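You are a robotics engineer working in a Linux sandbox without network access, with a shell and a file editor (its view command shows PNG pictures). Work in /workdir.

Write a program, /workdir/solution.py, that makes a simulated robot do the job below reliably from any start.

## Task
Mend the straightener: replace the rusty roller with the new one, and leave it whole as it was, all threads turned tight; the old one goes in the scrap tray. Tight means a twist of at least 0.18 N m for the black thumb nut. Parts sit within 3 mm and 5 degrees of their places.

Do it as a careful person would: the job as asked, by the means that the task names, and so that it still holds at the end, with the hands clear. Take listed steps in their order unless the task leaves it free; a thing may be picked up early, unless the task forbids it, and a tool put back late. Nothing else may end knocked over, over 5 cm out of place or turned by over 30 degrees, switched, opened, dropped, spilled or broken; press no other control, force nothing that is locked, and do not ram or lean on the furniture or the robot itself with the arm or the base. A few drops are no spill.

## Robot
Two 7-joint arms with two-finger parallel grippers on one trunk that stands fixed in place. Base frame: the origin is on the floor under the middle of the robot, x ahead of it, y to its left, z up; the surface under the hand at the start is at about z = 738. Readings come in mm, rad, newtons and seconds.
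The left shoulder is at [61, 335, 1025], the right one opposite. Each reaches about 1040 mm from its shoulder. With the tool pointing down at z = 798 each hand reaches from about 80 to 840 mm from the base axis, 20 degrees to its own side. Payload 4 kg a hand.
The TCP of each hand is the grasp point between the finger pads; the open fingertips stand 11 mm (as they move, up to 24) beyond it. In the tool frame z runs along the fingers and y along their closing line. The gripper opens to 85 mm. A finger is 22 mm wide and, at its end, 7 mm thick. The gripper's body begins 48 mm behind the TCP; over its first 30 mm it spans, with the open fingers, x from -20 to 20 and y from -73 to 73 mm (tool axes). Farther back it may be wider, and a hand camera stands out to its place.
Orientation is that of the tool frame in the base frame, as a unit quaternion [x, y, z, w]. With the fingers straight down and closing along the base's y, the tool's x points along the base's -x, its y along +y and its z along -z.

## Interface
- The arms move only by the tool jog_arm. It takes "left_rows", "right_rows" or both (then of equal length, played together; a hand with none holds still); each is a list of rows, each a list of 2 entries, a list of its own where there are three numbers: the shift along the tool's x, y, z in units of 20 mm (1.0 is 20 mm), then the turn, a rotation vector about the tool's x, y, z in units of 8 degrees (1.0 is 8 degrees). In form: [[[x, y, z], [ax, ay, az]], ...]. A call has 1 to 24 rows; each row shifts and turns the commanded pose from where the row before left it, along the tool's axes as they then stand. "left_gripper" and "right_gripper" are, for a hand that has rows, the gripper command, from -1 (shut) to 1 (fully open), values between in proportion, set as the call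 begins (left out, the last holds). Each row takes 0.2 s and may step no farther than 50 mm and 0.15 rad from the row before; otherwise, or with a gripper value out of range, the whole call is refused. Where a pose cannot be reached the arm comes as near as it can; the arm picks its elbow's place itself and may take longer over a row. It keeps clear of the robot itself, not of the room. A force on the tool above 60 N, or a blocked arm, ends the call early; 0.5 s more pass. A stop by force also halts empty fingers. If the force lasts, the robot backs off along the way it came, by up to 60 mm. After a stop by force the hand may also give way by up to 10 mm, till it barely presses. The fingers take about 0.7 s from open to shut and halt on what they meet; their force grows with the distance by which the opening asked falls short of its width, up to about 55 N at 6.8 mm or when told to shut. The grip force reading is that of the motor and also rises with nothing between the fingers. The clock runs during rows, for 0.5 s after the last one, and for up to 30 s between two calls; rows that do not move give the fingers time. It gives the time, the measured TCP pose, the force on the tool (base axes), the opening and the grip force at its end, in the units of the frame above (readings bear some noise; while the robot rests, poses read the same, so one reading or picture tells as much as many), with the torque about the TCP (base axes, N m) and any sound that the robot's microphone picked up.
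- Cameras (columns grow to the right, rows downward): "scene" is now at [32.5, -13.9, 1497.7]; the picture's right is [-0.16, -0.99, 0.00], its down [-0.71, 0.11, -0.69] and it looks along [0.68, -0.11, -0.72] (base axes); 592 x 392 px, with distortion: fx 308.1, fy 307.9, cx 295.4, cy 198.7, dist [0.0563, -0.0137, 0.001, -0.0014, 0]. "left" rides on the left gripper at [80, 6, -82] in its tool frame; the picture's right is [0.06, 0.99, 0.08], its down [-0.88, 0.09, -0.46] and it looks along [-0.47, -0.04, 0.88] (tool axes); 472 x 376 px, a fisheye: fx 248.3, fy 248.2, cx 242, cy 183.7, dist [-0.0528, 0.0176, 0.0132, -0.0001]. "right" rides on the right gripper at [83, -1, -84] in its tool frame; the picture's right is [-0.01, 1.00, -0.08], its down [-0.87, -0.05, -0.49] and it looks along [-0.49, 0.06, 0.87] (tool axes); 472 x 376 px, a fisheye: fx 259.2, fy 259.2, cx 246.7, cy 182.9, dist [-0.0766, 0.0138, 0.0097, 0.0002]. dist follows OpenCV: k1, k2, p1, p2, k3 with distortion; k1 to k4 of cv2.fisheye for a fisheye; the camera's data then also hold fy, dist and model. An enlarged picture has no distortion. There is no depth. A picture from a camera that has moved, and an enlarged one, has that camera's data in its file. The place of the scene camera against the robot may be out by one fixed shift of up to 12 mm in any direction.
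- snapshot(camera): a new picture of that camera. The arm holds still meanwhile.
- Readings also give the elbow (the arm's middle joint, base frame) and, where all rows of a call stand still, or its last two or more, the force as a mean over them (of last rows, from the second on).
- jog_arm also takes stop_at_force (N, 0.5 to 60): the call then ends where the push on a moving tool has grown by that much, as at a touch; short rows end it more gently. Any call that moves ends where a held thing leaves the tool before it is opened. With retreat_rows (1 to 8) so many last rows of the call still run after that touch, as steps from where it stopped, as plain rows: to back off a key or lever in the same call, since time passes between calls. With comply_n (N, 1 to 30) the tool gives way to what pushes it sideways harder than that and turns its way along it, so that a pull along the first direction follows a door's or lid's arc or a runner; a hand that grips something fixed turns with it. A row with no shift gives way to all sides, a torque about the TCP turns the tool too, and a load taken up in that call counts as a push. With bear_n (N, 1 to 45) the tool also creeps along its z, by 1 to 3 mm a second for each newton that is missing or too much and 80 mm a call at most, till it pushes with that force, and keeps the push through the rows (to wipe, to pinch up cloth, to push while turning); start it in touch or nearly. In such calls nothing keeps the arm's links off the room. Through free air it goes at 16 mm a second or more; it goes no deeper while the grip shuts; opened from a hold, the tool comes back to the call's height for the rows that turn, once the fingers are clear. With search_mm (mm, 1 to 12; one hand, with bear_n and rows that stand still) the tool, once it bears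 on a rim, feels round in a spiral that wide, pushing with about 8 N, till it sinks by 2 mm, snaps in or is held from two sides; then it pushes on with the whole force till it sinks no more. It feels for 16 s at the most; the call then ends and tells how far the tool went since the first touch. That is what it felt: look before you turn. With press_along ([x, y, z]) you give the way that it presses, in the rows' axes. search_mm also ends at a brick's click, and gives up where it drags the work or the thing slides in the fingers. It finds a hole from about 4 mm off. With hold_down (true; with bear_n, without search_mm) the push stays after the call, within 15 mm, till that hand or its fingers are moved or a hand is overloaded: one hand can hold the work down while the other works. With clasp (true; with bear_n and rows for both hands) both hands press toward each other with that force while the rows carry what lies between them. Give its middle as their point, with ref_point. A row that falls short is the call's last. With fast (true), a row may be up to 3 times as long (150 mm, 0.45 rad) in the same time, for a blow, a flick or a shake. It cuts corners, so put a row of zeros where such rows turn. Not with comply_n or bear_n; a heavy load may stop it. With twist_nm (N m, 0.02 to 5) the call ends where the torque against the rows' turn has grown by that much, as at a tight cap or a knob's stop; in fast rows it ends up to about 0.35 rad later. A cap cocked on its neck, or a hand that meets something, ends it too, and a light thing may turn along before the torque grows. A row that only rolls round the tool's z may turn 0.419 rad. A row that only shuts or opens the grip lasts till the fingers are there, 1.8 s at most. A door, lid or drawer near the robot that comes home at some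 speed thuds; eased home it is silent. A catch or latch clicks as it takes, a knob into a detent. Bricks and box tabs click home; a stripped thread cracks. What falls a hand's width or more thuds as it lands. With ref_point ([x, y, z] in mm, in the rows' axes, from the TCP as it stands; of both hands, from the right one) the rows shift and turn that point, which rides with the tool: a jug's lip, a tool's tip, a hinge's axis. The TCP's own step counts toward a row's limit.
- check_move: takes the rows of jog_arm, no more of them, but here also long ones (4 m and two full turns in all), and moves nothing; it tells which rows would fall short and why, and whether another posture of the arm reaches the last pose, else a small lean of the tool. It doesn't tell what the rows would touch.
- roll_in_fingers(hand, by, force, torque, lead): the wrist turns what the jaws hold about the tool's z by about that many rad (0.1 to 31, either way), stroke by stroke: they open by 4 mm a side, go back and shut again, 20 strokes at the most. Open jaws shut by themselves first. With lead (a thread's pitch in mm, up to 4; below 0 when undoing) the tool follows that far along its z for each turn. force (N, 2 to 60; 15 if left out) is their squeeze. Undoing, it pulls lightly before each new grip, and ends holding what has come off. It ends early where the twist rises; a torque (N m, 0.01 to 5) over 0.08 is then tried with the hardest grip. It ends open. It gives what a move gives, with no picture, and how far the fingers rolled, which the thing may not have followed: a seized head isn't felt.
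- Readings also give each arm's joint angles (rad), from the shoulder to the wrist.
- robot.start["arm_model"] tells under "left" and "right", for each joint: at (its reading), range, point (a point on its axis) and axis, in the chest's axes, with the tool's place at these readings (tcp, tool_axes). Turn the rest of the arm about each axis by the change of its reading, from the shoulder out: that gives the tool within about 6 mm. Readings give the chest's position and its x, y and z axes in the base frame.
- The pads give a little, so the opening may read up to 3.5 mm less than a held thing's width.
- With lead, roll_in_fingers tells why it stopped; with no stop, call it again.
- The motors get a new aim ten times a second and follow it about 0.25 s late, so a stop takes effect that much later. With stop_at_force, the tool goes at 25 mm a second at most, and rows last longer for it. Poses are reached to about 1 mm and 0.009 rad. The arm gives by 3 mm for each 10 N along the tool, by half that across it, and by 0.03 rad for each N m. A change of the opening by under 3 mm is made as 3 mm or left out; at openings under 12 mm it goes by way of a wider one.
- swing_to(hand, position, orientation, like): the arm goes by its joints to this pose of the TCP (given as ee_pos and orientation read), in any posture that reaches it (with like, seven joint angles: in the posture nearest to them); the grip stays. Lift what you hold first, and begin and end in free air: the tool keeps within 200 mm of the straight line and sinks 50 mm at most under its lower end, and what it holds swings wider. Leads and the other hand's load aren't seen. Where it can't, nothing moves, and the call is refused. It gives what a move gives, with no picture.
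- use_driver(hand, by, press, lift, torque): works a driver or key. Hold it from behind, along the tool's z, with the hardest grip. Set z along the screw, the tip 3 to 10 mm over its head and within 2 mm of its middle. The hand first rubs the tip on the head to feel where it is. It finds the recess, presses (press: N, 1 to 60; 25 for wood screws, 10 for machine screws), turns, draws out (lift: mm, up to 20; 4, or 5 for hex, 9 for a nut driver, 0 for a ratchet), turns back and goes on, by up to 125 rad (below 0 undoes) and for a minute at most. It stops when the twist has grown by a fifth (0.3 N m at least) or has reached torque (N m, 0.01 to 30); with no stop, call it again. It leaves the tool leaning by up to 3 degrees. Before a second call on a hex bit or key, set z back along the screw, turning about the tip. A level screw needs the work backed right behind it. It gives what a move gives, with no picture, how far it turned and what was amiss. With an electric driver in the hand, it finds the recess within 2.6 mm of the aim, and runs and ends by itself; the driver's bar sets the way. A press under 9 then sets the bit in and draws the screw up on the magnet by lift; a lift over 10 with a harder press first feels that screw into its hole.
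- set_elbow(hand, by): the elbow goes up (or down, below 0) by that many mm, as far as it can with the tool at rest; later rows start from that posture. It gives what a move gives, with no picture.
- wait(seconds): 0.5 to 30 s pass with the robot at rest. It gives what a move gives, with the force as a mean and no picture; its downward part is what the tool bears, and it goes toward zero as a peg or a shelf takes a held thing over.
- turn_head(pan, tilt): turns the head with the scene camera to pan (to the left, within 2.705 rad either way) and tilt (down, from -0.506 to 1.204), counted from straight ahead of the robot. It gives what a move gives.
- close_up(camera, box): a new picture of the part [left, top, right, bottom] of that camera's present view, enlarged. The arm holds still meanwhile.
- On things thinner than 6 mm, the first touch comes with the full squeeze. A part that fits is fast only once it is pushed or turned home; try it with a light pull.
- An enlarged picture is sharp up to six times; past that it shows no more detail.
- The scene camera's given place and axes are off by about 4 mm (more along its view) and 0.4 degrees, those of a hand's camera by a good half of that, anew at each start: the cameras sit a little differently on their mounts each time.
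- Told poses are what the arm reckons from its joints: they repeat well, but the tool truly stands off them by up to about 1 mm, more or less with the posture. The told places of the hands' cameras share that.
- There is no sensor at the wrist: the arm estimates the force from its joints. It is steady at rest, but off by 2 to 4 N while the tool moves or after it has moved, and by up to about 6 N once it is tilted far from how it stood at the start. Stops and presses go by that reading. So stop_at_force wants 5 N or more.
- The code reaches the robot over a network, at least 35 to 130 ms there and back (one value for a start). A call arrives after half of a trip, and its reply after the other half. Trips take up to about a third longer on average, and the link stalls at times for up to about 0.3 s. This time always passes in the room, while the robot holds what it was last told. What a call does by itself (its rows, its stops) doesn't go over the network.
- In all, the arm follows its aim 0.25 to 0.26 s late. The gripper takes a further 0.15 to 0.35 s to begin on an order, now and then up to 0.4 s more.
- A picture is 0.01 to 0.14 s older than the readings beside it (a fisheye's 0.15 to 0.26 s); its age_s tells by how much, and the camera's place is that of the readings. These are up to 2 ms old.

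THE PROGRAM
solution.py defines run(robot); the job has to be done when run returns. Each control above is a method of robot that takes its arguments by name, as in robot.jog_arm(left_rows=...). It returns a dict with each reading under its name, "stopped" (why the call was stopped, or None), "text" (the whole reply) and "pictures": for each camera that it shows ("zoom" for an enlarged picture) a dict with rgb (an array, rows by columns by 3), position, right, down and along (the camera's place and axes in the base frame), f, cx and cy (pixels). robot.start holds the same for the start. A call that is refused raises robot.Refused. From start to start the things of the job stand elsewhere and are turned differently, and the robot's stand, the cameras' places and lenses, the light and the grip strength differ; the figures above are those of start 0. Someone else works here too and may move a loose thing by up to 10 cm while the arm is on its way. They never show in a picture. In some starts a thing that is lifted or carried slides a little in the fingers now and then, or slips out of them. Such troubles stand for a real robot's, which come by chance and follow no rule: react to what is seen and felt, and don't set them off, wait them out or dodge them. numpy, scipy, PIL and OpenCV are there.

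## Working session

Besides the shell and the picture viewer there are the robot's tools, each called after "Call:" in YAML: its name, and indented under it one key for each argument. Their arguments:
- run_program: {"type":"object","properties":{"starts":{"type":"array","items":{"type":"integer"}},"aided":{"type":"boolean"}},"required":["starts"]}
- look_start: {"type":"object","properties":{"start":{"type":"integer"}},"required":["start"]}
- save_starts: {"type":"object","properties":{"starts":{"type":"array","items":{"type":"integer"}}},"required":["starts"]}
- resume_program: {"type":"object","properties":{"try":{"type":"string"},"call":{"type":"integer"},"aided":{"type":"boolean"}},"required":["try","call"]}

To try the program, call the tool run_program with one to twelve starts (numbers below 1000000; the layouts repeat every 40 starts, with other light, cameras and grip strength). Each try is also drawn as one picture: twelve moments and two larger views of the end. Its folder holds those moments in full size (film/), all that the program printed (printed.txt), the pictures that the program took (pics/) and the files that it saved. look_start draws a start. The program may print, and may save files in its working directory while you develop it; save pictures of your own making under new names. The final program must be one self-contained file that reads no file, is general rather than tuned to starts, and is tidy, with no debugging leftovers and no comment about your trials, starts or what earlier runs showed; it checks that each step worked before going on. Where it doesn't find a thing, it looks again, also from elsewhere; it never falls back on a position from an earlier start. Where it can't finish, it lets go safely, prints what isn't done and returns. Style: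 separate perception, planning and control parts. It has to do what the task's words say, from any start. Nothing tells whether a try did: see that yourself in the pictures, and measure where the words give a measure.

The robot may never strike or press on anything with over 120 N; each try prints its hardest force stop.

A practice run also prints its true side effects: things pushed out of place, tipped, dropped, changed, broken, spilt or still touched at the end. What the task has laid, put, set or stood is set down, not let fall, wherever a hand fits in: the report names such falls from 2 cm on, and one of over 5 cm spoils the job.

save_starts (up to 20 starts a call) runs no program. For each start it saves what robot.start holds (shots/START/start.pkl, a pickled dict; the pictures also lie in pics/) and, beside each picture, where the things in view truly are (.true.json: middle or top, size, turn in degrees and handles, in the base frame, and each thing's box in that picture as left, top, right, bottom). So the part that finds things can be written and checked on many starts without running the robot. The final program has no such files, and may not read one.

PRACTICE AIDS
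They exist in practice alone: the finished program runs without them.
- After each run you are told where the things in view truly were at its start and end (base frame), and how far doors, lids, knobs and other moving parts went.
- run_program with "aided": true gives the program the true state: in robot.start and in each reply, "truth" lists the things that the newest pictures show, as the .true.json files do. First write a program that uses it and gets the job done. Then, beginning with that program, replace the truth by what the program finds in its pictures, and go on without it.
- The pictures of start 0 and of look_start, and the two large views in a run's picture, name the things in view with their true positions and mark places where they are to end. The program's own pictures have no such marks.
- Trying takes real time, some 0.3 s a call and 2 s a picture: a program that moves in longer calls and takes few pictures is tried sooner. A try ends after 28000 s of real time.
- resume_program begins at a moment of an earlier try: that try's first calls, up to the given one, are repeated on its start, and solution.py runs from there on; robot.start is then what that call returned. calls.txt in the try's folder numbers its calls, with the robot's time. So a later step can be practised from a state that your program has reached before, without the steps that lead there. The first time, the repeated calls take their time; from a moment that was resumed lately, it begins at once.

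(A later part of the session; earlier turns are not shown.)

```bash
cd /workdir && wc -l src/*.py && cat src/a_head.py && cat src/b_percept.py | head -420
```

```text
  120 src/a_head.py
  454 src/b_percept.py
  284 src/c_plan.py
  390 src/d_robot.py
  289 src/e_job.py
 1537 total
"""Mend the wire straightener: swap its rusty roller for the new one.

The straightener is taken apart (thumb nuts, top plate, one spacer), the rusty
roller goes in the scrap tray, and all is put back in the leaflet's order.
Lengths are in mm and angles in degrees; points are in the base frame unless
said otherwise.
"""
import copy
import itertools
from contextlib import suppress
from dataclasses import astuple, dataclass, field, replace

import cv2
import numpy as np
from scipy.optimize import least_squares, minimize
from scipy.spatial.transform import Rotation

UP = np.array([0.0, 0.0, 1.0])


class Trouble(Exception):
    """A step could not be done."""


def about_z(angle):
    return Rotation.from_euler("z", angle, degrees=True).as_matrix()


def about_y(angle):
    return Rotation.from_euler("y", angle, degrees=True).as_matrix()


def unit(vector):
    return vector / np.linalg.norm(vector)


def bearing(vector):
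    return np.degrees(np.arctan2(vector[1], vector[0]))


def angle_between(a, b):
    return np.degrees(np.arccos(np.clip(unit(a) @ unit(b), -1, 1)))


def nearest_turn(angle, to, period=360.0):
    """The angle, moved by whole periods to lie nearest to another."""
    return to + (angle - to + period / 2) % period - period / 2


def at_height(point, z):
    return np.array([point[0], point[1], z], float)


def flat_distance(a, b):
    return float(np.hypot(a[0] - b[0], a[1] - b[1]))


# =============================================================================
# The straightener's proportions. Its true size is measured, as one scale.
# Its own axes: x along the plate, y toward the row of three rollers, z up.
# =============================================================================

SEATS = np.array([[-56, 14.5, 0], [56, 14.5, 0], [0, 14.5, 0], [-28, -14.5, 0], [28, -14.5, 0]])
STUDS = np.array([[-86.0, 0, 0], [86.0, 0, 0]])
PIN_HOLE = 4.55
ROLLER_FOOT, SPACER_FOOT, PLATE_FOOT, PLATE_TOP = 32.0, 47.0, 58.5, 69.5
PIN_TOP, STUD_TOP = 65.0, 78.0
THREAD_PITCH = 1.0
BASE_LENGTH, BASE_WIDTH = 236.0, 84.0
TRAY_LENGTH, TRAY_WIDTH, TRAY_RIM, TRAY_FLOOR = 130.0, 100.0, 29.0, 4.0
ROUGH_TABLE = 740.0


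@dataclass(frozen=True)
class Shape:
    """A part's size. A ring has a bore and may stand on a narrower neck; the plate has a length instead."""
    width: float
    height: float
    bore: float = 0.0
    neck_width: float = 0.0
    neck_height: float = 0.0
    length: float = 0.0

    def scaled(self, scale):
        return Shape(*(scale * size for size in astuple(self)))

    @property
    def radii(self):
        return self.bore / 2, self.width / 2

    @property
    def tiers(self):
        """A ring's cylinders as (radius, bottom, top), with the heights counted from its middle."""
        bottom, step, top = np.array([0, self.neck_height, self.height]) - self.height / 2
        return [tier for tier in ((self.neck_width / 2, bottom, step), (self.width / 2, step, top)) if tier[0]]

    def sag(self, axis):
        """How far the lowest point lies under the foot when the part's own axis points this way."""
        sine = np.hypot(*axis[:2])
        return max(radius * sine - (z + self.height / 2) * axis[2] for radius, *ends in self.tiers for z in ends)


NUT = Shape(24.6, 18.0, bore=6.9, neck_width=13.5, neck_height=5.8)
SPACER = Shape(18.0, 10.4, bore=9.0)
ROLLER = Shape(30.0, 15.0, bore=9.0)
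PLATE = Shape(44.0, 11.0, length=196.0)


@dataclass(frozen=True)
class Place:
    """The middle of a thing's underside, the way its long side points unless it is round, and its own upward axis."""
    foot: np.ndarray
    yaw: float = None
    axis: np.ndarray = field(default_factory=UP.copy)

    @property
    def tilt(self):
        return angle_between(self.axis, UP)


# =============================================================================
# Perception
# =============================================================================

GRAIN = 0.015


class View:
    """A picture together with the pose of the camera that took it."""

    def __init__(self, picture, carrier=np.eye(3)):
        self.picture = picture
        self.rgb = np.asarray(picture["rgb"], np.float32)
        self.position = np.array(picture["position"], float)
        self.axes = np.column_stack([picture[key] for key in ("right", "down", "along")])
        self.carrier = carrier

    def placed(self, position, axes):
        view = copy.copy(self)
        view.position, view.axes = position, axes
        return view

    def corrected(self, error):
        """This view with the camera shifted and turned by six values in its carrier's axes."""
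        turn = Rotation.from_rotvec(self.carrier @ error[3:], degrees=True).as_matrix()
        return self.placed(self.position + self.carrier @ error[:3], turn @ self.axes)

    def along_sight(self, points, z):
        """Where the lines of sight to these points reach a height."""
        rays = points - self.position
        return self.position + rays * (z - self.position[2]) / rays[..., 2:]

    def project(self, points):
        x, y, z = np.moveaxis((np.asarray(points, float) - self.position) @ self.axes, -1, 0)
        model, d = self.picture.get("model"), self.picture.get("dist")
        if model == "fisheye":
            r = np.hypot(x, y) + 1e-9
            t = np.arctan2(r, z)
            gain = t * (1 + d[0] * t**2 + d[1] * t**4 + d[2] * t**6 + d[3] * t**8) / r
            x, y = x * gain, y * gain
        else:
            x, y = x / np.maximum(z, 1.0), y / np.maximum(z, 1.0)
            if d is not None:
                r2 = np.minimum(x * x + y * y, 3.0)
                gain = 1 + d[0] * r2 + d[1] * r2**2 + d[4] * r2**3
                x, y = (x * gain + 2 * d[2] * x * y + d[3] * (r2 + 2 * x * x),
                        y * gain + 2 * d[3] * x * y + d[2] * (r2 + 2 * y * y))
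        f = self.picture["f"]
        return np.stack([self.picture["cx"] + f * x, self.picture["cy"] + self.picture.get("fy", f) * y], -1)

    def shows(self, points):
        pixels = self.project(points)
        return np.all((pixels >= 1) & (pixels <= np.array(self.rgb.shape[1::-1]) - 2), -1)

    def colours(self, points):
        """The colours at a two-dimensional array of points."""
        pixels = self.project(points).astype(np.float32)
        return cv2.remap(self.rgb, pixels, None, cv2.INTER_CUBIC, borderMode=cv2.BORDER_REPLICATE).clip(0, 255)

    def pixel_size(self, point):
        """The mm that one pixel covers on a level surface at this point."""
        a, b, c = self.project(point + np.array([[0, 0, 0], [1, 0, 0], [0, 1, 0]]))
        return float(max(abs(np.linalg.det([b - a, c - a])), 1e-2) ** -0.5)

    def box_round(self, points):
        """A box of this picture, square if it fits, that holds the points."""
        size = np.array(self.rgb.shape[1::-1])
        pixels = self.project(points).clip(0, size)
        half = np.minimum(max(np.ptp(pixels, axis=0).max() / 2, size[0] / 12), size / 2)
        middle = np.clip((pixels.min(0) + pixels.max(0)) / 2, half, size - half)
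        return [int(round(v)) for v in (*(middle - half), *(middle + half))]


def edges_of(rgb):
    """Each pixel's edge strength, and its edge's direction as a doubled-angle vector of about that length."""
    image = cv2.GaussianBlur(np.sqrt(rgb.clip(0) + 4), (0, 0), 0.9)
    gx, gy = (cv2.Sobel(image, cv2.CV_32F, *order, scale=1 / 8) for order in ((1, 0), (0, 1)))
    xx, yy, xy = (gx * gx).sum(-1), (gy * gy).sum(-1), (gx * gy).sum(-1)
    return xx + yy, np.dstack([xx - yy, 2 * xy])


def correlate(edges, kernel):
    return sum(cv2.filter2D(edges[..., i], -1, kernel[..., i], borderType=cv2.BORDER_CONSTANT) for i in range(2))


class TopView:
    """A picture redrawn as a square patch of a level plane, seen from straight above."""

    def __init__(self, view, centre, half, finest=0.12):
        self.centre = np.array(centre, float)
        self.step = max(view.pixel_size(self.centre) * 0.85, half / 400, finest)
        self.count = int(half / self.step)
        index = np.arange(2 * self.count + 1)
        self.grid = self.point(np.stack(np.meshgrid(index, index), -1))
        self.rgb = view.colours(self.grid)
        self.shown = view.shows(self.grid)
        strength, directions = edges_of(self.rgb)
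        self.edges = directions * (self.shown / (strength + GRAIN))[..., None]

    def point(self, cell):
        flat = (np.asarray(cell, float) - self.count) * self.step
        return self.centre + np.concatenate([flat, np.zeros_like(flat[..., :1])], -1)

    def cell(self, points):
        return (np.asarray(points) - self.centre)[..., :2] / self.step + self.count

    def value(self, image, points):
        """What an image of this patch holds at these points."""
        columns, rows = np.round(self.cell(points)).clip(0, 2 * self.count).astype(int).T
        return image[rows, columns]

    def circle_scores(self, radius):
        """For each cell, the share of a circle round it that runs along edges."""
        r = radius / self.step
        span = np.arange(-int(r + 3), int(r + 3) + 1)
        x, y = np.meshgrid(span, span)
        band = np.exp(-(np.hypot(x, y) - r) ** 2)
        kernel = band / band.sum() * np.exp(2j * np.arctan2(y, x))
        return correlate(self.edges, np.dstack([kernel.real, kernel.imag]))

    def blob_scores(self, width):
        """For each cell, the least by which a patch of this width differs from its surroundings, up to 1."""
        image = cv2.GaussianBlur(np.log(self.rgb + 20), (0, 0), 0.15 * width / self.step)
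        shifts = np.round(spokes(12)[:, :2] * 0.85 * width / self.step).astype(int)
        return np.min([np.linalg.norm(image - np.roll(image, shift, (0, 1)), axis=-1) for shift in shifts], 0).clip(0, 1)

    def peaks(self, scores, spacing, most):
        """The best local maxima, as (score, point)."""
        size = 2 * max(1, int(spacing / self.step)) + 1
        rows, columns = np.nonzero((scores >= cv2.dilate(scores, np.ones((size, size)))) & (scores > 0.1))
        order = np.argsort(-scores[rows, columns])[:most]
        return [(float(scores[rows[i], columns[i]]), self.point((columns[i], rows[i]))) for i in order]


def spokes(count):
    angles = np.linspace(0, 2 * np.pi, count, endpoint=False)
    return np.stack([np.cos(angles), np.sin(angles), np.zeros(count)], -1)


def outline(centre, radius):
    return np.asarray(centre, float) + radius * spokes(12)


def is_yellow(rgb):
    r, g, b = np.moveaxis(rgb, -1, 0)
    return (r > 60) & (g > 0.55 * r) & (g < 1.12 * r) & (b < 0.72 * g)


def is_red(rgb):
    r, g, b = np.moveaxis(rgb, -1, 0)
    return (r > 60) & (g < 0.55 * r) & (b < 0.6 * r) & (g - b < 0.2 * r)


def is_brown(rgb):
    r, g, b = np.moveaxis(rgb, -1, 0)
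    return (r > 25) & (g < 0.8 * r) & (b < 0.7 * r) & (r - g > 0.7 * (g - b))


def centre_on_edges(view, centre, radii):
    """Move the centre of concentric level circles till they lie on the picture's edges."""
    centre = np.array(centre, float)
    pixel = max(view.pixel_size(centre), 0.12)
    rays = spokes(60)
    for reach in (5 * pixel, 3 * pixel):
        offsets = np.arange(-reach - pixel, reach + pixel, pixel / 4)
        nearness = np.exp(-(offsets / reach) ** 2)
        found, strengths = [], []
        for radius in radii:
            profile = np.sqrt(view.colours(centre + rays[:, None] * (radius + offsets)[:, None]) + 4)
            slope = np.linalg.norm(np.gradient(cv2.GaussianBlur(profile, (13, 1), 2.5), axis=1), axis=-1)
            best = (slope * nearness).argmax(1)
            found.append(offsets[best])
            strengths.append(np.minimum(slope[np.arange(len(rays)), best] / 0.08, 1.0))
        found, strengths = np.array(found), np.array(strengths)
        fit = least_squares(lambda p: (strengths * (rays[:, :2] @ p[:2] + p[2:, None] - found)).ravel(),
                            np.zeros(2 + len(radii)), loss="soft_l1", f_scale=0.3 * pixel)
        centre[:2] += fit.x[:2]
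    return centre


def find_rings(view, ring, around, spread):
    """Top faces of upright rings of about this size near a point at that face's height, best first."""
    top = TopView(view, around, spread + ring.width / 2 + 3, finest=0.25)
    sizes = np.outer((0.97, 1.0, 1.03), ring.radii)
    scores = np.sqrt([top.circle_scores(bore).clip(0) * top.circle_scores(rim).clip(0) for bore, rim in sizes])
    return [centre_on_edges(view, point, sizes[top.value(scores.argmax(0), point)])
            for score, point in top.peaks(scores.max(0), ring.width / 2, 12)
            if score > 0.42 and flat_distance(point, around) <= spread]


def match_pattern(model, seen):
    """The origin, yaw and scale that lay a level pattern of points on those seen."""
    flat_model, flat_seen = ((points - points.mean(0)) @ (1, 1j, 0) for points in (model, seen))
    turn = np.vdot(flat_model, flat_seen) / np.vdot(flat_model, flat_model)
    yaw, scale = np.degrees(np.angle(turn)), abs(turn)
    return seen.mean(0) - scale * about_z(yaw) @ model.mean(0), yaw, scale


def find_plate_holes(view, around, spread, scale=1.0, doubt=0.2):
    """The five pin holes of a level plate, in the order of SEATS, or None."""
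    top = TopView(view, around, spread + 75, finest=0.3)
    size = int(22 / top.step) | 1
    on_yellow = cv2.blur(is_yellow(top.rgb).astype(np.float32), (size, size)) > 0.2
    sizes = scale * np.linspace(1 - 0.6 * doubt, 1 + 0.6 * doubt, 5)
    scores = np.max([top.circle_scores(PIN_HOLE * size) for size in sizes], axis=0) * np.where(on_yellow, 1, 0.6)
    peaks = top.peaks(scores, 5, 40)
    points = np.array([point for _, point in peaks])
    best_score, best = 0.4, None
    for first, second in itertools.permutations(points, 2):
        size = flat_distance(first, second) / (SEATS[1, 0] - SEATS[0, 0])
        if abs(size / scale - 1) > doubt:
            continue
        expected = first + size * (SEATS - SEATS[0]) @ about_z(bearing(second - first)).T
        gaps = np.linalg.norm(expected[:, None] - points, axis=-1)
        matches = gaps.argmin(1)
        score = np.mean([peaks[i][0] for i in matches])
        if gaps.min(1).max() < 1.5 + top.step and top.value(on_yellow, expected).sum() >= 2 and score > best_score:
            best_score, best = score, (points[matches], size)
    if best is None:
        return None
    return np.array([centre_on_edges(view, hole, (PIN_HOLE * best[1],)) for hole in best[0]])


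def find_part(view, shape, near, spread):
    """The places of upright parts of this shape that stand near a point, at its height."""
    lift = shape.height * UP
    if shape.bore:
        return [Place(top - lift) for top in find_rings(view, shape, near + lift, spread)]
    holes = find_plate_holes(view, near + lift, spread, shape.length / PLATE.length, doubt=0.04)
    if holes is None:
        return []
    top, yaw, _ = match_pattern(SEATS, holes)
    return [Place(top - lift, yaw)]


def find_patch(view, around, spread, has_colour, lengths, widths):
    """The place of a level, oblong patch of one colour, or None."""
    top = TopView(view, around, spread + lengths[1] / 2, finest=0.8)
    mask = cv2.morphologyEx((has_colour(top.rgb) & top.shown).astype(np.uint8), cv2.MORPH_OPEN, np.ones((3, 3)))
    contours, _ = cv2.findContours(mask, cv2.RETR_EXTERNAL, cv2.CHAIN_APPROX_SIMPLE)
    for contour in sorted(contours, key=cv2.contourArea, reverse=True):
        cell, (length, width), yaw = cv2.minAreaRect(contour)
        if width > length:
            length, width, yaw = width, length, yaw + 90
        if (lengths[0] < length * top.step < lengths[1] and widths[0] < width * top.step < widths[1]
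                and cv2.contourArea(contour) > 0.6 * length * width):
            return Place(top.point(cell), yaw)
    return None


def find_plate_roughly(view, around, spread):
    return find_patch(view, around, spread, is_yellow, (140, 250), (30, 90))


def find_tray(view, around, spread):
    return find_patch(view, around, spread, is_red, (110, 175), (85, 145))


def rust_share(view, centre, inner, outer):
    """The share of a level ring-shaped band that is brown."""
    return float(is_brown(view.colours(centre + np.linspace(inner, outer, 5)[:, None, None] * spokes(48))).mean())


def crossing_of_sights(sightings):
    """The point nearest to several lines of sight, each given as (view, point on it)."""
    rays = [(point - view.position) / np.linalg.norm(point - view.position) for view, point in sightings]
    across = [np.eye(3) - np.outer(ray, ray) for ray in rays]
    return np.linalg.solve(sum(across), sum(m @ point for m, (_, point) in zip(across, sightings)))


def fit_camera_error(sightings, z):
    """A hand camera's error on its mount, and the true holes, from views of the same holes at a known height."""
    rays = [(holes - view.position) @ view.axes for view, holes in sightings]

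    def holes_seen(error):
        views = [view.corrected(error) for view, _ in sightings]
        return np.array([view.along_sight(view.position + ray @ view.axes.T, z) for view, ray in zip(views, rays)])

    def misfit(error):
        holes = holes_seen(error)
        return np.concatenate([(holes - holes.mean(0)).ravel() / 0.5, error[:3] / 2.5, error[3:] / 0.25])

    error = least_squares(misfit, np.zeros(6)).x
    return error, holes_seen(error).mean(0)


def ring_edges(ring, middle, axis, eye):
    """The edges of a ring that show from a point, as short pieces: their middles and their runs."""
    sight = unit(eye - middle)
    side = unit(np.cross(axis, sight) + 1e-9)
    axes = np.array([np.cross(side, axis), side, axis])
    rays, shares = spokes(48), np.linspace(0.05, 0.95, 10)[:, None]
    circles = [(ring.bore / 2, z) for z in (-ring.height / 2, ring.height / 2)]
    points, runs = [], []
    for radius, bottom, top in ring.tiers:
        circles += [(radius, bottom), (radius, top)]
        points += [(0, y, bottom) + shares * (top - bottom) * UP for y in (-radius, radius)]
        runs += [np.tile((top - bottom) / len(shares) * UP, (2 * len(shares), 1))]
    points = np.vstack(points + [radius * rays + z * UP for radius, z in circles])
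    runs = np.vstack(runs + [2 * np.pi * radius / len(rays) * np.roll(rays, -12, 0) for radius, _ in circles])
    toward_eye = points[:, None] + np.arange(0.3, ring.width, 0.7)[:, None] * (axes @ sight)
    r, z = np.hypot(toward_eye[..., 0], toward_eye[..., 1]), toward_eye[..., 2]
    hidden = np.any([(ring.bore / 2 < r) & (r < radius) & (bottom < z) & (z < top)
                     for radius, bottom, top in ring.tiers], axis=(0, 2))
    return middle + points[~hidden] @ axes, runs[~hidden] @ axes


def ring_axes(ring, count=160):
    """Directions, spread evenly, that cover all the ways in which a ring can lie."""
    z = np.linspace(1, -1, count)
    turn = np.pi * (3 - 5 ** 0.5) * np.arange(count)
    axes = np.stack([np.sqrt(1 - z * z) * np.cos(turn), np.sqrt(1 - z * z) * np.sin(turn), z], -1)
    return axes if ring.neck_width else axes[z >= 0]


class RingMatcher:
    """Compares a patch of a picture, redrawn so that a ring is so many cells wide, with that ring's edges."""

    def __init__(self, view, ring, around, spread, cells):
        self.view, self.ring = view, ring
        self.top = TopView(view, around, spread + ring.width, finest=ring.width / cells)
        strength, directions = edges_of(self.top.rgb)
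        around = np.sum(directions * cv2.GaussianBlur(directions, (0, 0), 3), -1) / (strength + 1e-6) ** 2
        sharpness = (1 - around).clip(0, 1) * self.top.shown / (cv2.dilate(strength, np.ones((3, 3))) + GRAIN)
        self.crests = 1.8 * cv2.GaussianBlur(directions * sharpness[..., None], (0, 0), 0.6)

    def drawing(self, middle, axis):
        """The cells on a ring's edges, and the edges' doubled-angle directions, weighted by their lengths."""
        points, runs = ring_edges(self.ring, middle, axis, self.view.position)
        starts, ends = self.top.cell(self.view.along_sight(np.array([points, points + runs]), self.top.centre[2]))
        runs = (ends - starts) @ (1, 1j) * self.top.step
        girth = np.pi * self.ring.width * (self.view.position - self.top.centre)[2] / (self.view.position - middle)[2]
        weights = -abs(runs) * np.exp(2j * np.angle(runs)) / np.sqrt(abs(runs).sum() * girth)
        return starts, np.stack([weights.real, weights.imag], -1)

    def matches(self, cells, weights):
        return np.sum(weights * cv2.remap(self.crests, cells[None].astype(np.float32), None, cv2.INTER_LINEAR)[0], -1)

    def score(self, middle, axis):
        return self.matches(*self.drawing(middle, axis)).sum()

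    def wholeness(self, middle, axis):
        """How well the worse half of a ring's eight sectors matches."""
        cells, weights = self.drawing(middle, axis)
        sectors = (np.angle((cells - cells.mean(0)) @ (1, 1j), deg=True) // 45).astype(int) % 8
        found, sought = (np.bincount(sectors, values) for values in (self.matches(cells, weights), np.hypot(*weights.T)))
        return np.sort(found / sought)[:4].mean()

    def scores(self, middle, axis):
        """The score of a ring in this pose, which shows in the patch's middle, when shifted to each cell."""
        cells, weights = self.drawing(middle, axis)
        cells = np.round(cells).astype(int) - self.top.count
        half = abs(cells).max()
        kernel = np.zeros((2 * half + 1, 2 * half + 1, 2), np.float32)
        np.add.at(kernel, (cells[:, 1] + half, cells[:, 0] + half), weights)
        return correlate(self.crests, kernel)


def spot_rings(view, ring, around, spread):
    """The middles of what may be rings, lying in any way on the table or over it near a point, best first."""
    around = around + ring.height / 2 * UP
    matcher = RingMatcher(view, ring, around, spread, 24)
    poses = list(itertools.product(around[2] + np.array([3, 35, 65]), ring_axes(ring)))
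    best, choice = 0, 0
    for index, (z, axis) in enumerate(poses):
        scores = matcher.scores(view.along_sight(around, z), axis)
        best, choice = np.maximum(best, scores), np.where(scores > best, index, choice)
    guesses, blobs = [], 0.4 * matcher.top.blob_scores(ring.width)
    for _, point in matcher.top.peaks(best + blobs, ring.width / 2, 25):
        z, axis = poses[matcher.top.value(choice, point)]
        score, middle, axis = refine_ring([view], ring, view.along_sight(point, z), axis, 28)
        wholeness = RingMatcher(view, ring, middle, 0, 28).wholeness(middle, axis)
        guesses.append((score * wholeness + matcher.top.value(blobs, point), middle))
    return [middle for merit, middle in sorted(guesses, key=lambda guess: -guess[0]) if merit > 0.3]


def fit_ring(views, ring, near, table_z):
    """The middle and axis of a ring that lies in any way within 20 mm of a vertical line, or None."""
    shifts, guesses = np.arange(-20, 20.1, ring.width / 24), []
    for z in table_z + np.arange(10, 100, 25):
        centre = at_height(near, z)
        matchers = [RingMatcher(view, ring, centre, 25, 28) for view in views]
        middles = centre + np.array(list(itertools.product(shifts, shifts, range(-12, 13, 3))))
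        seen_at = [view.along_sight(middles, z) for view in views]
        for axis in ring_axes(ring):
            scores = sum(m.top.value(m.scores(centre, axis), points) for m, points in zip(matchers, seen_at))
            guesses.append((scores.max(), middles[scores.argmax()], axis))
    for cells, most in ((28, 10), (56, 4)):
        guesses.sort(key=lambda guess: -guess[0])
        guesses = [refine_ring(views, ring, middle, axis, cells) for _, middle, axis in guesses[:most]]
    _, middle, axis = max(guesses, key=lambda guess: guess[0])
    wholeness = np.mean([RingMatcher(view, ring, middle, 0, 40).wholeness(middle, axis) for view in views])
    return (middle, axis) if wholeness > 0.38 else None


def refine_ring(views, ring, middle, axis, cells):
    """The best score, middle and axis near a guess."""
    matchers = [RingMatcher(view, ring, middle, 0, cells) for view in views]
    corners = np.concatenate([middle, ring.width / 3 * axis]) + np.eye(7, 6) * (1, 1, 3, 1, 1, 1) * ring.width / cells
    fit = minimize(lambda x: -sum(matcher.score(x[:3], unit(x[3:])) for matcher in matchers), corners[-1],
                   method="Nelder-Mead", options={"initial_simplex": corners, "xatol": 0.1, "fatol": 0.002})
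    return -fit.fun, fit.x[:3], unit(fit.x[3:])


def fit_plate(views, plate, near):
    """The middle, yaw and axis of a plate that lies roughly level near a point, or None."""
    seen = [find_plate_holes(view, near, 35, plate.length / PLATE.length) for view in views]
    if any(holes is None for holes in seen):
        return None
    holes = np.array([crossing_of_sights(list(zip(views, points))) for points in zip(*seen)])
    normal = np.linalg.svd(holes - holes.mean(0))[2][2]
    top, yaw, _ = match_pattern(SEATS, holes)
    return top - plate.height / 2 * UP, yaw, normal


def spot_part(view, shape, around, spread):
    """Points near which a part of this shape may lie, seen in a wide look at a point of the table."""
    if shape.bore:
        return spot_rings(view, shape, around, spread)
    rough = find_plate_roughly(view, around + 40 * UP, spread)
```

```bash
cd /workdir && sed -n 420,460p src/b_percept.py && cat src/c_plan.py
```

```text
    rough = find_plate_roughly(view, around + 40 * UP, spread)
    return [rough.foot] if rough else []


def fit_part(views, shape, near, table_z):
    """The place of a part that lies in any way near a point, from two views, or None."""
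    fit = fit_ring(views, shape, near, table_z) if shape.bore else fit_plate(views, shape, near)
    if fit is None:
        return None
    middle, *yaw, axis = fit
    if axis[2] < 0 and not shape.neck_width:
        axis = -axis
    if np.hypot(*axis[:2]) < (0.17 if shape.bore else 0.06):
        axis = np.sign(axis[2]) * UP
    foot = middle - shape.height / 2 * axis
    if abs(foot[2] - shape.sag(axis) - table_z) < 6:
        foot[2] = table_z + shape.sag(axis)
    return Place(foot, *yaw, axis=axis)


class BareTable:
    """How much plain table top lies round each point near the straightener."""

    def __init__(self, view, around):
        self.top = TopView(view, around, 450, finest=2.0)
        image = cv2.GaussianBlur(np.log(self.top.rgb + 20), (0, 0), 1.2)
        steps = cv2.morphologyEx(image, cv2.MORPH_GRADIENT, np.ones((3, 3))).max(-1)
        _, regions = cv2.connectedComponents(((steps < 0.1) & self.top.shown).astype(np.uint8), connectivity=4)
        table = 1 + np.bincount(self.top.value(regions, around + 150 * spokes(72)), minlength=2)[1:].argmax()
        self.distances = cv2.distanceTransform((regions == table).astype(np.uint8), cv2.DIST_L2, 5) * self.top.step

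    def room(self, points):
        return float(self.top.value(self.distances, points).min())


# =============================================================================
# Planning
# A hand's place is that of its pinch: the point on the tool's axis, a little
# short of the fingertips, at which it holds the low parts of this job.
# =============================================================================

SIDES = {"left": 1, "right": -1}
PINCH, FINGERTIP, WRIST = 18.0, 24.0, -309.5
UPPER_ARM, FOREARM, REACH, ROLL_RANGE = 421.0, 314.0, 724.0, 125.0
LEANS = (0, 3, 6, 9, 12, 16, 20, 25, 30)
LEAN_BACK, LEAN_FORTH = -35, 60
JAW_GAP = 4.5
SEARCH_SPREAD = 170.0
CAMERA = np.array([82.0, 0.0, -83.0 - PINCH])
FREE_SIGHT = np.array([-0.22, 0.0, 0.975])


@dataclass(frozen=True)
class Stance:
    """Where a hand's camera side points, and how far its fingers lean that way."""
    heading: float
    lean: float = 0.0

    @property
    def axes(self):
        return about_z(self.heading) @ np.diag([1.0, -1.0, -1.0]) @ about_y(self.lean)

    @property
    def tip_depth(self):
        """How far the lowest corner of the fingers lies under the pinch."""
        lean = np.radians(self.lean)
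        return (FINGERTIP - PINCH) * np.cos(lean) + 11 * abs(np.sin(lean))

    def pinch_for(self, shape, place):
        """The pinch that takes a part which lies here."""
        if place.tilt == 0:
            return place.foot + (self.tip_depth + max(2.0, shape.height - 12)) * UP
        waist = place.foot + (shape.height + shape.neck_height) / 2 * place.axis
        return at_height(waist, max(waist[2], place.foot[2] - shape.sag(place.axis) + self.tip_depth + 2))


@dataclass(frozen=True)
class Block:
    """An upright obstacle: a rectangle, widened all round by a radius, that reaches up to its top."""
    top: np.ndarray
    radius: float = 0.0
    yaw: float = 0.0
    length: float = 0.0
    width: float = 0.0

    def gap(self, points):
        local = (points - self.top) @ about_z(self.yaw)
        aside = np.linalg.norm((abs(local[:, :2]) - (self.length / 2, self.width / 2)).clip(0), axis=1)
        return np.min(aside[local[:, 2] < 1] - self.radius, initial=np.inf)


@dataclass(frozen=True)
class Site:
    """Where a hand takes or leaves a part, what stands near, and how much farther off the place may prove to be."""
    shape: Shape
    place: Place
    blocks: list
    doubt: float = 0.0


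def least_gap(blocks, points):
    return min((block.gap(points) for block in blocks), default=np.inf)


def tray_walls(tray):
    rim, yaw = tray.foot, tray.yaw
    along, across = about_z(yaw).T[:2]
    return ([Block(rim + side * along * (TRAY_LENGTH / 2 - 5), 3, yaw, width=TRAY_WIDTH) for side in (-1, 1)]
            + [Block(rim + side * across * (TRAY_WIDTH / 2 - 5), 3, yaw, length=TRAY_LENGTH) for side in (-1, 1)])


def hand_outline(opening):
    """The lower edges of pads, finger links, knuckles, body and camera, in tool axes from the pinch."""
    steps = ((11, 0, 0), (11, 7, 0), (7.5, 13, 7), (11, 7, 25), (7.5, 13, 25), (15, 28, 42), (20, 45, 68))
    points = [(x, side * (opening / 2 + out), FINGERTIP - PINCH - up)
              for half, out, up in steps for x in np.linspace(-half, half, 5) for side in (-1, 1)]
    return np.vstack([points, outline(-95 * UP, 40), outline(CAMERA + 18 * UP, 25)])


def shoulder(side):
    return np.array([60.0, 330.0 * SIDES[side], 1025.0])


def azimuth(side, point):
    return bearing(point - shoulder(side))


def reaches(side, pinch, stance, spare=0.0):
    """Whether an arm, with its elbow up, gets to this pose well within the ranges of its joints."""
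    _, closing, fingers = stance.axes.T
    wrist = pinch + (WRIST - PINCH) * fingers - shoulder(side)
    span, hinge = np.linalg.norm(wrist), np.cross(UP, wrist)
    if not (280 < span <= REACH - spare and np.linalg.norm(hinge) > 170
            and abs(stance.heading - azimuth(side, pinch)) <= ROLL_RANGE):
        return False
    droop = np.arccos((span**2 + FOREARM**2 - UPPER_ARM**2) / (2 * span * FOREARM))
    forearm = Rotation.from_rotvec(droop * unit(hinge)).apply(wrist)
    bend = np.cross(forearm, fingers)
    return (15 < angle_between(forearm, fingers) < 112 and angle_between(bend, hinge) < 90
            and angle_between(bend, -closing) < 150)


def best_stance(side, site, wish, travel_z):
    """The stance that leaves the fingers most room, as (merit, stance), or None. The wish may leave the heading open."""
    ahead = azimuth(side, site.place.foot)
    hand = hand_outline(site.shape.width + 2 * JAW_GAP)
    options = []
    for heading in ahead + np.arange(-120, 121, 5) if wish.heading is None else [nearest_turn(wish.heading, ahead)]:
        stance = replace(wish, heading=heading)
        pinch = stance.pinch_for(site.shape, site.place)
        if reaches(side, pinch, stance) and reaches(side, at_height(pinch, travel_z), stance, site.doubt):
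            gap = least_gap(site.blocks, pinch + hand @ stance.axes.T)
            if gap > 1.5:
                options.append((min(gap, 10) - abs(heading - ahead) / 150 - abs(stance.lean) / 4, stance))
    return max(options, key=lambda option: option[0], default=None)


def plan_carry(side, sites, grips, travel_z):
    """A stance for each site, or None: the best of the first few grips that work. A grip is a wish for each site."""
    options = ([best_stance(side, site, wish, travel_z) for site, wish in zip(sites, grip)] for grip in grips)
    plans = itertools.islice(filter(all, options), 3)
    best = max(plans, key=lambda plan: sum(merit for merit, _ in plan), default=None)
    return best and [stance for _, stance in best]


def level_grips(places, leans):
    """The grips that keep a part upright from place to place, and a plate turned as the places say."""
    twists = (None,) if places[0].yaw is None else (0, 180)
    return [[Stance(None if twist is None else place.yaw - twist, lean) for place in places]
            for lean in leans for twist in twists]


def righting_grips(place, spot, share):
    """The grips that bring a part to a spot and take away this share of its tilt, or of as much as a hand can."""
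    if place.yaw is None and place.tilt in (0, 180):
        tilts = {None: place.tilt}
    else:
        ahead = bearing(place.axis) if place.yaw is None else place.yaw
        tilt = np.degrees(np.arctan2(place.axis @ about_z(ahead)[:, 0], place.axis[2]))
        tilts = {ahead: tilt, ahead + 180: -tilt}
    ends = [spot.yaw, spot.yaw + 180] if spot.yaw is not None else [None] if share else [90, -90]
    grips = []
    for lean, heading, end in itertools.product(sorted(range(LEAN_BACK, LEAN_FORTH + 1, 5), key=abs), tilts, ends):
        turn = share * np.clip(tilts[heading], LEAN_BACK - LEAN_FORTH, LEAN_FORTH - LEAN_BACK)
        if LEAN_BACK <= lean + turn <= LEAN_FORTH:
            grips.append([Stance(heading, lean), Stance(end, lean + turn)])
    return grips


def plan_spin(side, pinch):
    """The two ends, anticlockwise one first, of a long turn of the hand about a vertical line through the pinch."""
    ahead = azimuth(side, pinch)
    for lean in LEANS:
        for half in (110, 75, 60, 45) if lean > 9 else (110, 75, 60):
            ends = Stance(ahead + half, lean), Stance(ahead - half, lean)
            if all(reaches(side, pinch, end) for end in ends):
                return ends
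    raise Trouble("the straightener is out of reach")


def plan_look(side, target, distance, travel_z, turn=0.0, shifts=(0,)):
    """Poses, side by side, from which the hand's camera sees a point past the fingers. Empty if out of reach."""
    for lean in (0, 10, 20, 30, 40):
        stance = Stance(azimuth(side, target) + turn, lean)
        sight = stance.axes @ FREE_SIGHT
        pinch = target - stance.axes @ CAMERA - distance * sight
        pinch = pinch + sight * max(travel_z - pinch[2], target[2] + distance - 120 - pinch[2], 0) / sight[2]
        poses = [(pinch + shift * stance.axes[:, 1], stance) for shift in shifts]
        if all(reaches(side, *pose) for pose in poses):
            return poses
    return []


@dataclass(eq=False)
class Part:
    """A part with its seat and, while it is off it, the place where it was last known. A lost one has left that."""
    name: str
    shape: Shape
    seat: Place
    post_top: float
    place: Place = None
    lost: bool = False

    def lose(self, near):
        self.place, self.lost = Place(near, self.seat.yaw), True

    def block(self, place):
        top = place.foot + self.shape.height * UP
        if self.shape.bore:
            return Block(top, self.shape.width / 2)
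        return Block(top, 0, place.yaw, self.shape.length, self.shape.width)


class Bench:
    """What is known of the work place: the straightener, its parts, the tray and the free table."""

    def __init__(self, holes, scene):
        top, self.yaw, self.scale = match_pattern(SEATS, holes)
        self.centre = top - PLATE_TOP * self.scale * UP
        self.table_z = self.centre[2]
        self.travel_z = self.height(PLATE_TOP + NUT.height) + 30
        self.table = BareTable(scene, self.centre)
        self.pins = [at_height(hole, self.table_z) for hole in holes]
        self.studs = [self.point(self.scale * stud) for stud in STUDS]
        self.tray = None
        self.parts, self.clutter = [], []
        self.plate = self.add_part("top plate", PLATE, self.centre, PLATE_FOOT, STUD_TOP, self.yaw)
        self.nuts = [self.add_part(f"{order} thumb nut", NUT, stud, PLATE_TOP, STUD_TOP)
                     for order, stud in zip(("first", "second"), self.studs)]

    def height(self, nominal):
        return self.table_z + self.scale * nominal

    def above(self, point, nominal):
        return at_height(point, self.height(nominal))

    def point(self, local):
        return self.centre + about_z(self.yaw) @ local

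    def add_part(self, name, shape, post, foot, post_top, yaw=None):
        part = Part(name, shape.scaled(self.scale), Place(self.above(post, foot), yaw), self.height(post_top))
        self.parts.append(part)
        return part

    def blocks(self, but):
        """All that stands on the table, but for one part."""
        k = self.scale
        blocks = [Block(self.above(self.centre, ROLLER_FOOT - 1), 0, self.yaw, k * BASE_LENGTH, k * BASE_WIDTH)]
        for posts, tiers in ((self.pins, ((SPACER_FOOT, 15), (PLATE_FOOT, 9), (PIN_TOP, 4))),
                             (self.studs, ((PLATE_FOOT, 8), (STUD_TOP, 3)))):
            blocks += [Block(self.above(post, top), k * radius) for post in posts for top, radius in tiers]
        blocks += [part.block(part.place or part.seat) for part in self.parts if part is not but]
        if self.tray:
            blocks += tray_walls(self.tray)
        return blocks + self.clutter

    def site(self, part, place):
        """The site for taking or leaving a part; what stands on its own pin is not in the way."""
        blocks = [block for block in self.blocks(part) if block.length or flat_distance(block.top, place.foot) > 3]
        return Site(part.shape, place, blocks, doubt=20 if self.is_in_tray(place) else 0)

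    def tray_floor(self):
        return Place(at_height(self.tray.foot, self.table_z + TRAY_FLOOR))

    def is_in_tray(self, place):
        x, y, z = (place.foot - self.tray.foot) @ about_z(self.tray.yaw)
        return abs(x) < TRAY_LENGTH / 2 - 10 and abs(y) < TRAY_WIDTH / 2 - 10 and z < 0

    def is_on_table(self, place):
        return place.tilt == 0 and place.foot[2] == self.table_z

    def is_known_ring(self, view, point, but):
        """Whether the line of sight to a point meets a known round thing other than a part and its pin."""
        feet = [(part.place or part.seat).foot for part in self.parts if part.shape.bore and part is not but]
        if self.plate.place:
            feet += [self.above(post, SPACER_FOOT) for post in self.pins + self.studs]
        return any(flat_distance(view.along_sight(point, foot[2] + 5), foot) < 8
                   for foot in feet if flat_distance(foot, but.seat.foot) > 3)

    def free_place(self, part, near, sides):
        """A free place on the table that these hands reach, in front of a point of the straightener."""
        front = about_z(nearest_turn(self.yaw + 90, 180, 180))[:, 0]
        wanted = at_height(near, self.table_z) + (125 if part is self.plate else 215) * front
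        spine = np.linspace(-0.5, 0.5, 9)[:, None] * part.shape.length * about_z(self.yaw)[:, 0]
        blocks, half = self.blocks(part), part.shape.width / 2
        for x, y in sorted(itertools.product(range(-300, 301, 15), repeat=2), key=np.linalg.norm):
            spot = wanted + (x, y, 0)
            if (self.table.room(spot + spine) > half + 30 and least_gap(blocks, spot + spine) > half + 45
                    and all(reaches(side, spot + 200 * UP, Stance(0)) for side in sides)):
                return Place(spot, part.seat.yaw)
        raise Trouble("there is no free place on the table")

    def search_points(self):
        """Points from which looks of SEARCH_SPREAD cover the table round the straightener."""
        shifts = [(0, -170), (-200, -150), (0, 170), (-200, 150), (100, 0)]
        shifts += [(x, side * y) for y in (400, 650) for side in (-1, 1) for x in (0, -200)]
        return [self.centre + (x, y, 0) for x, y in shifts]
```

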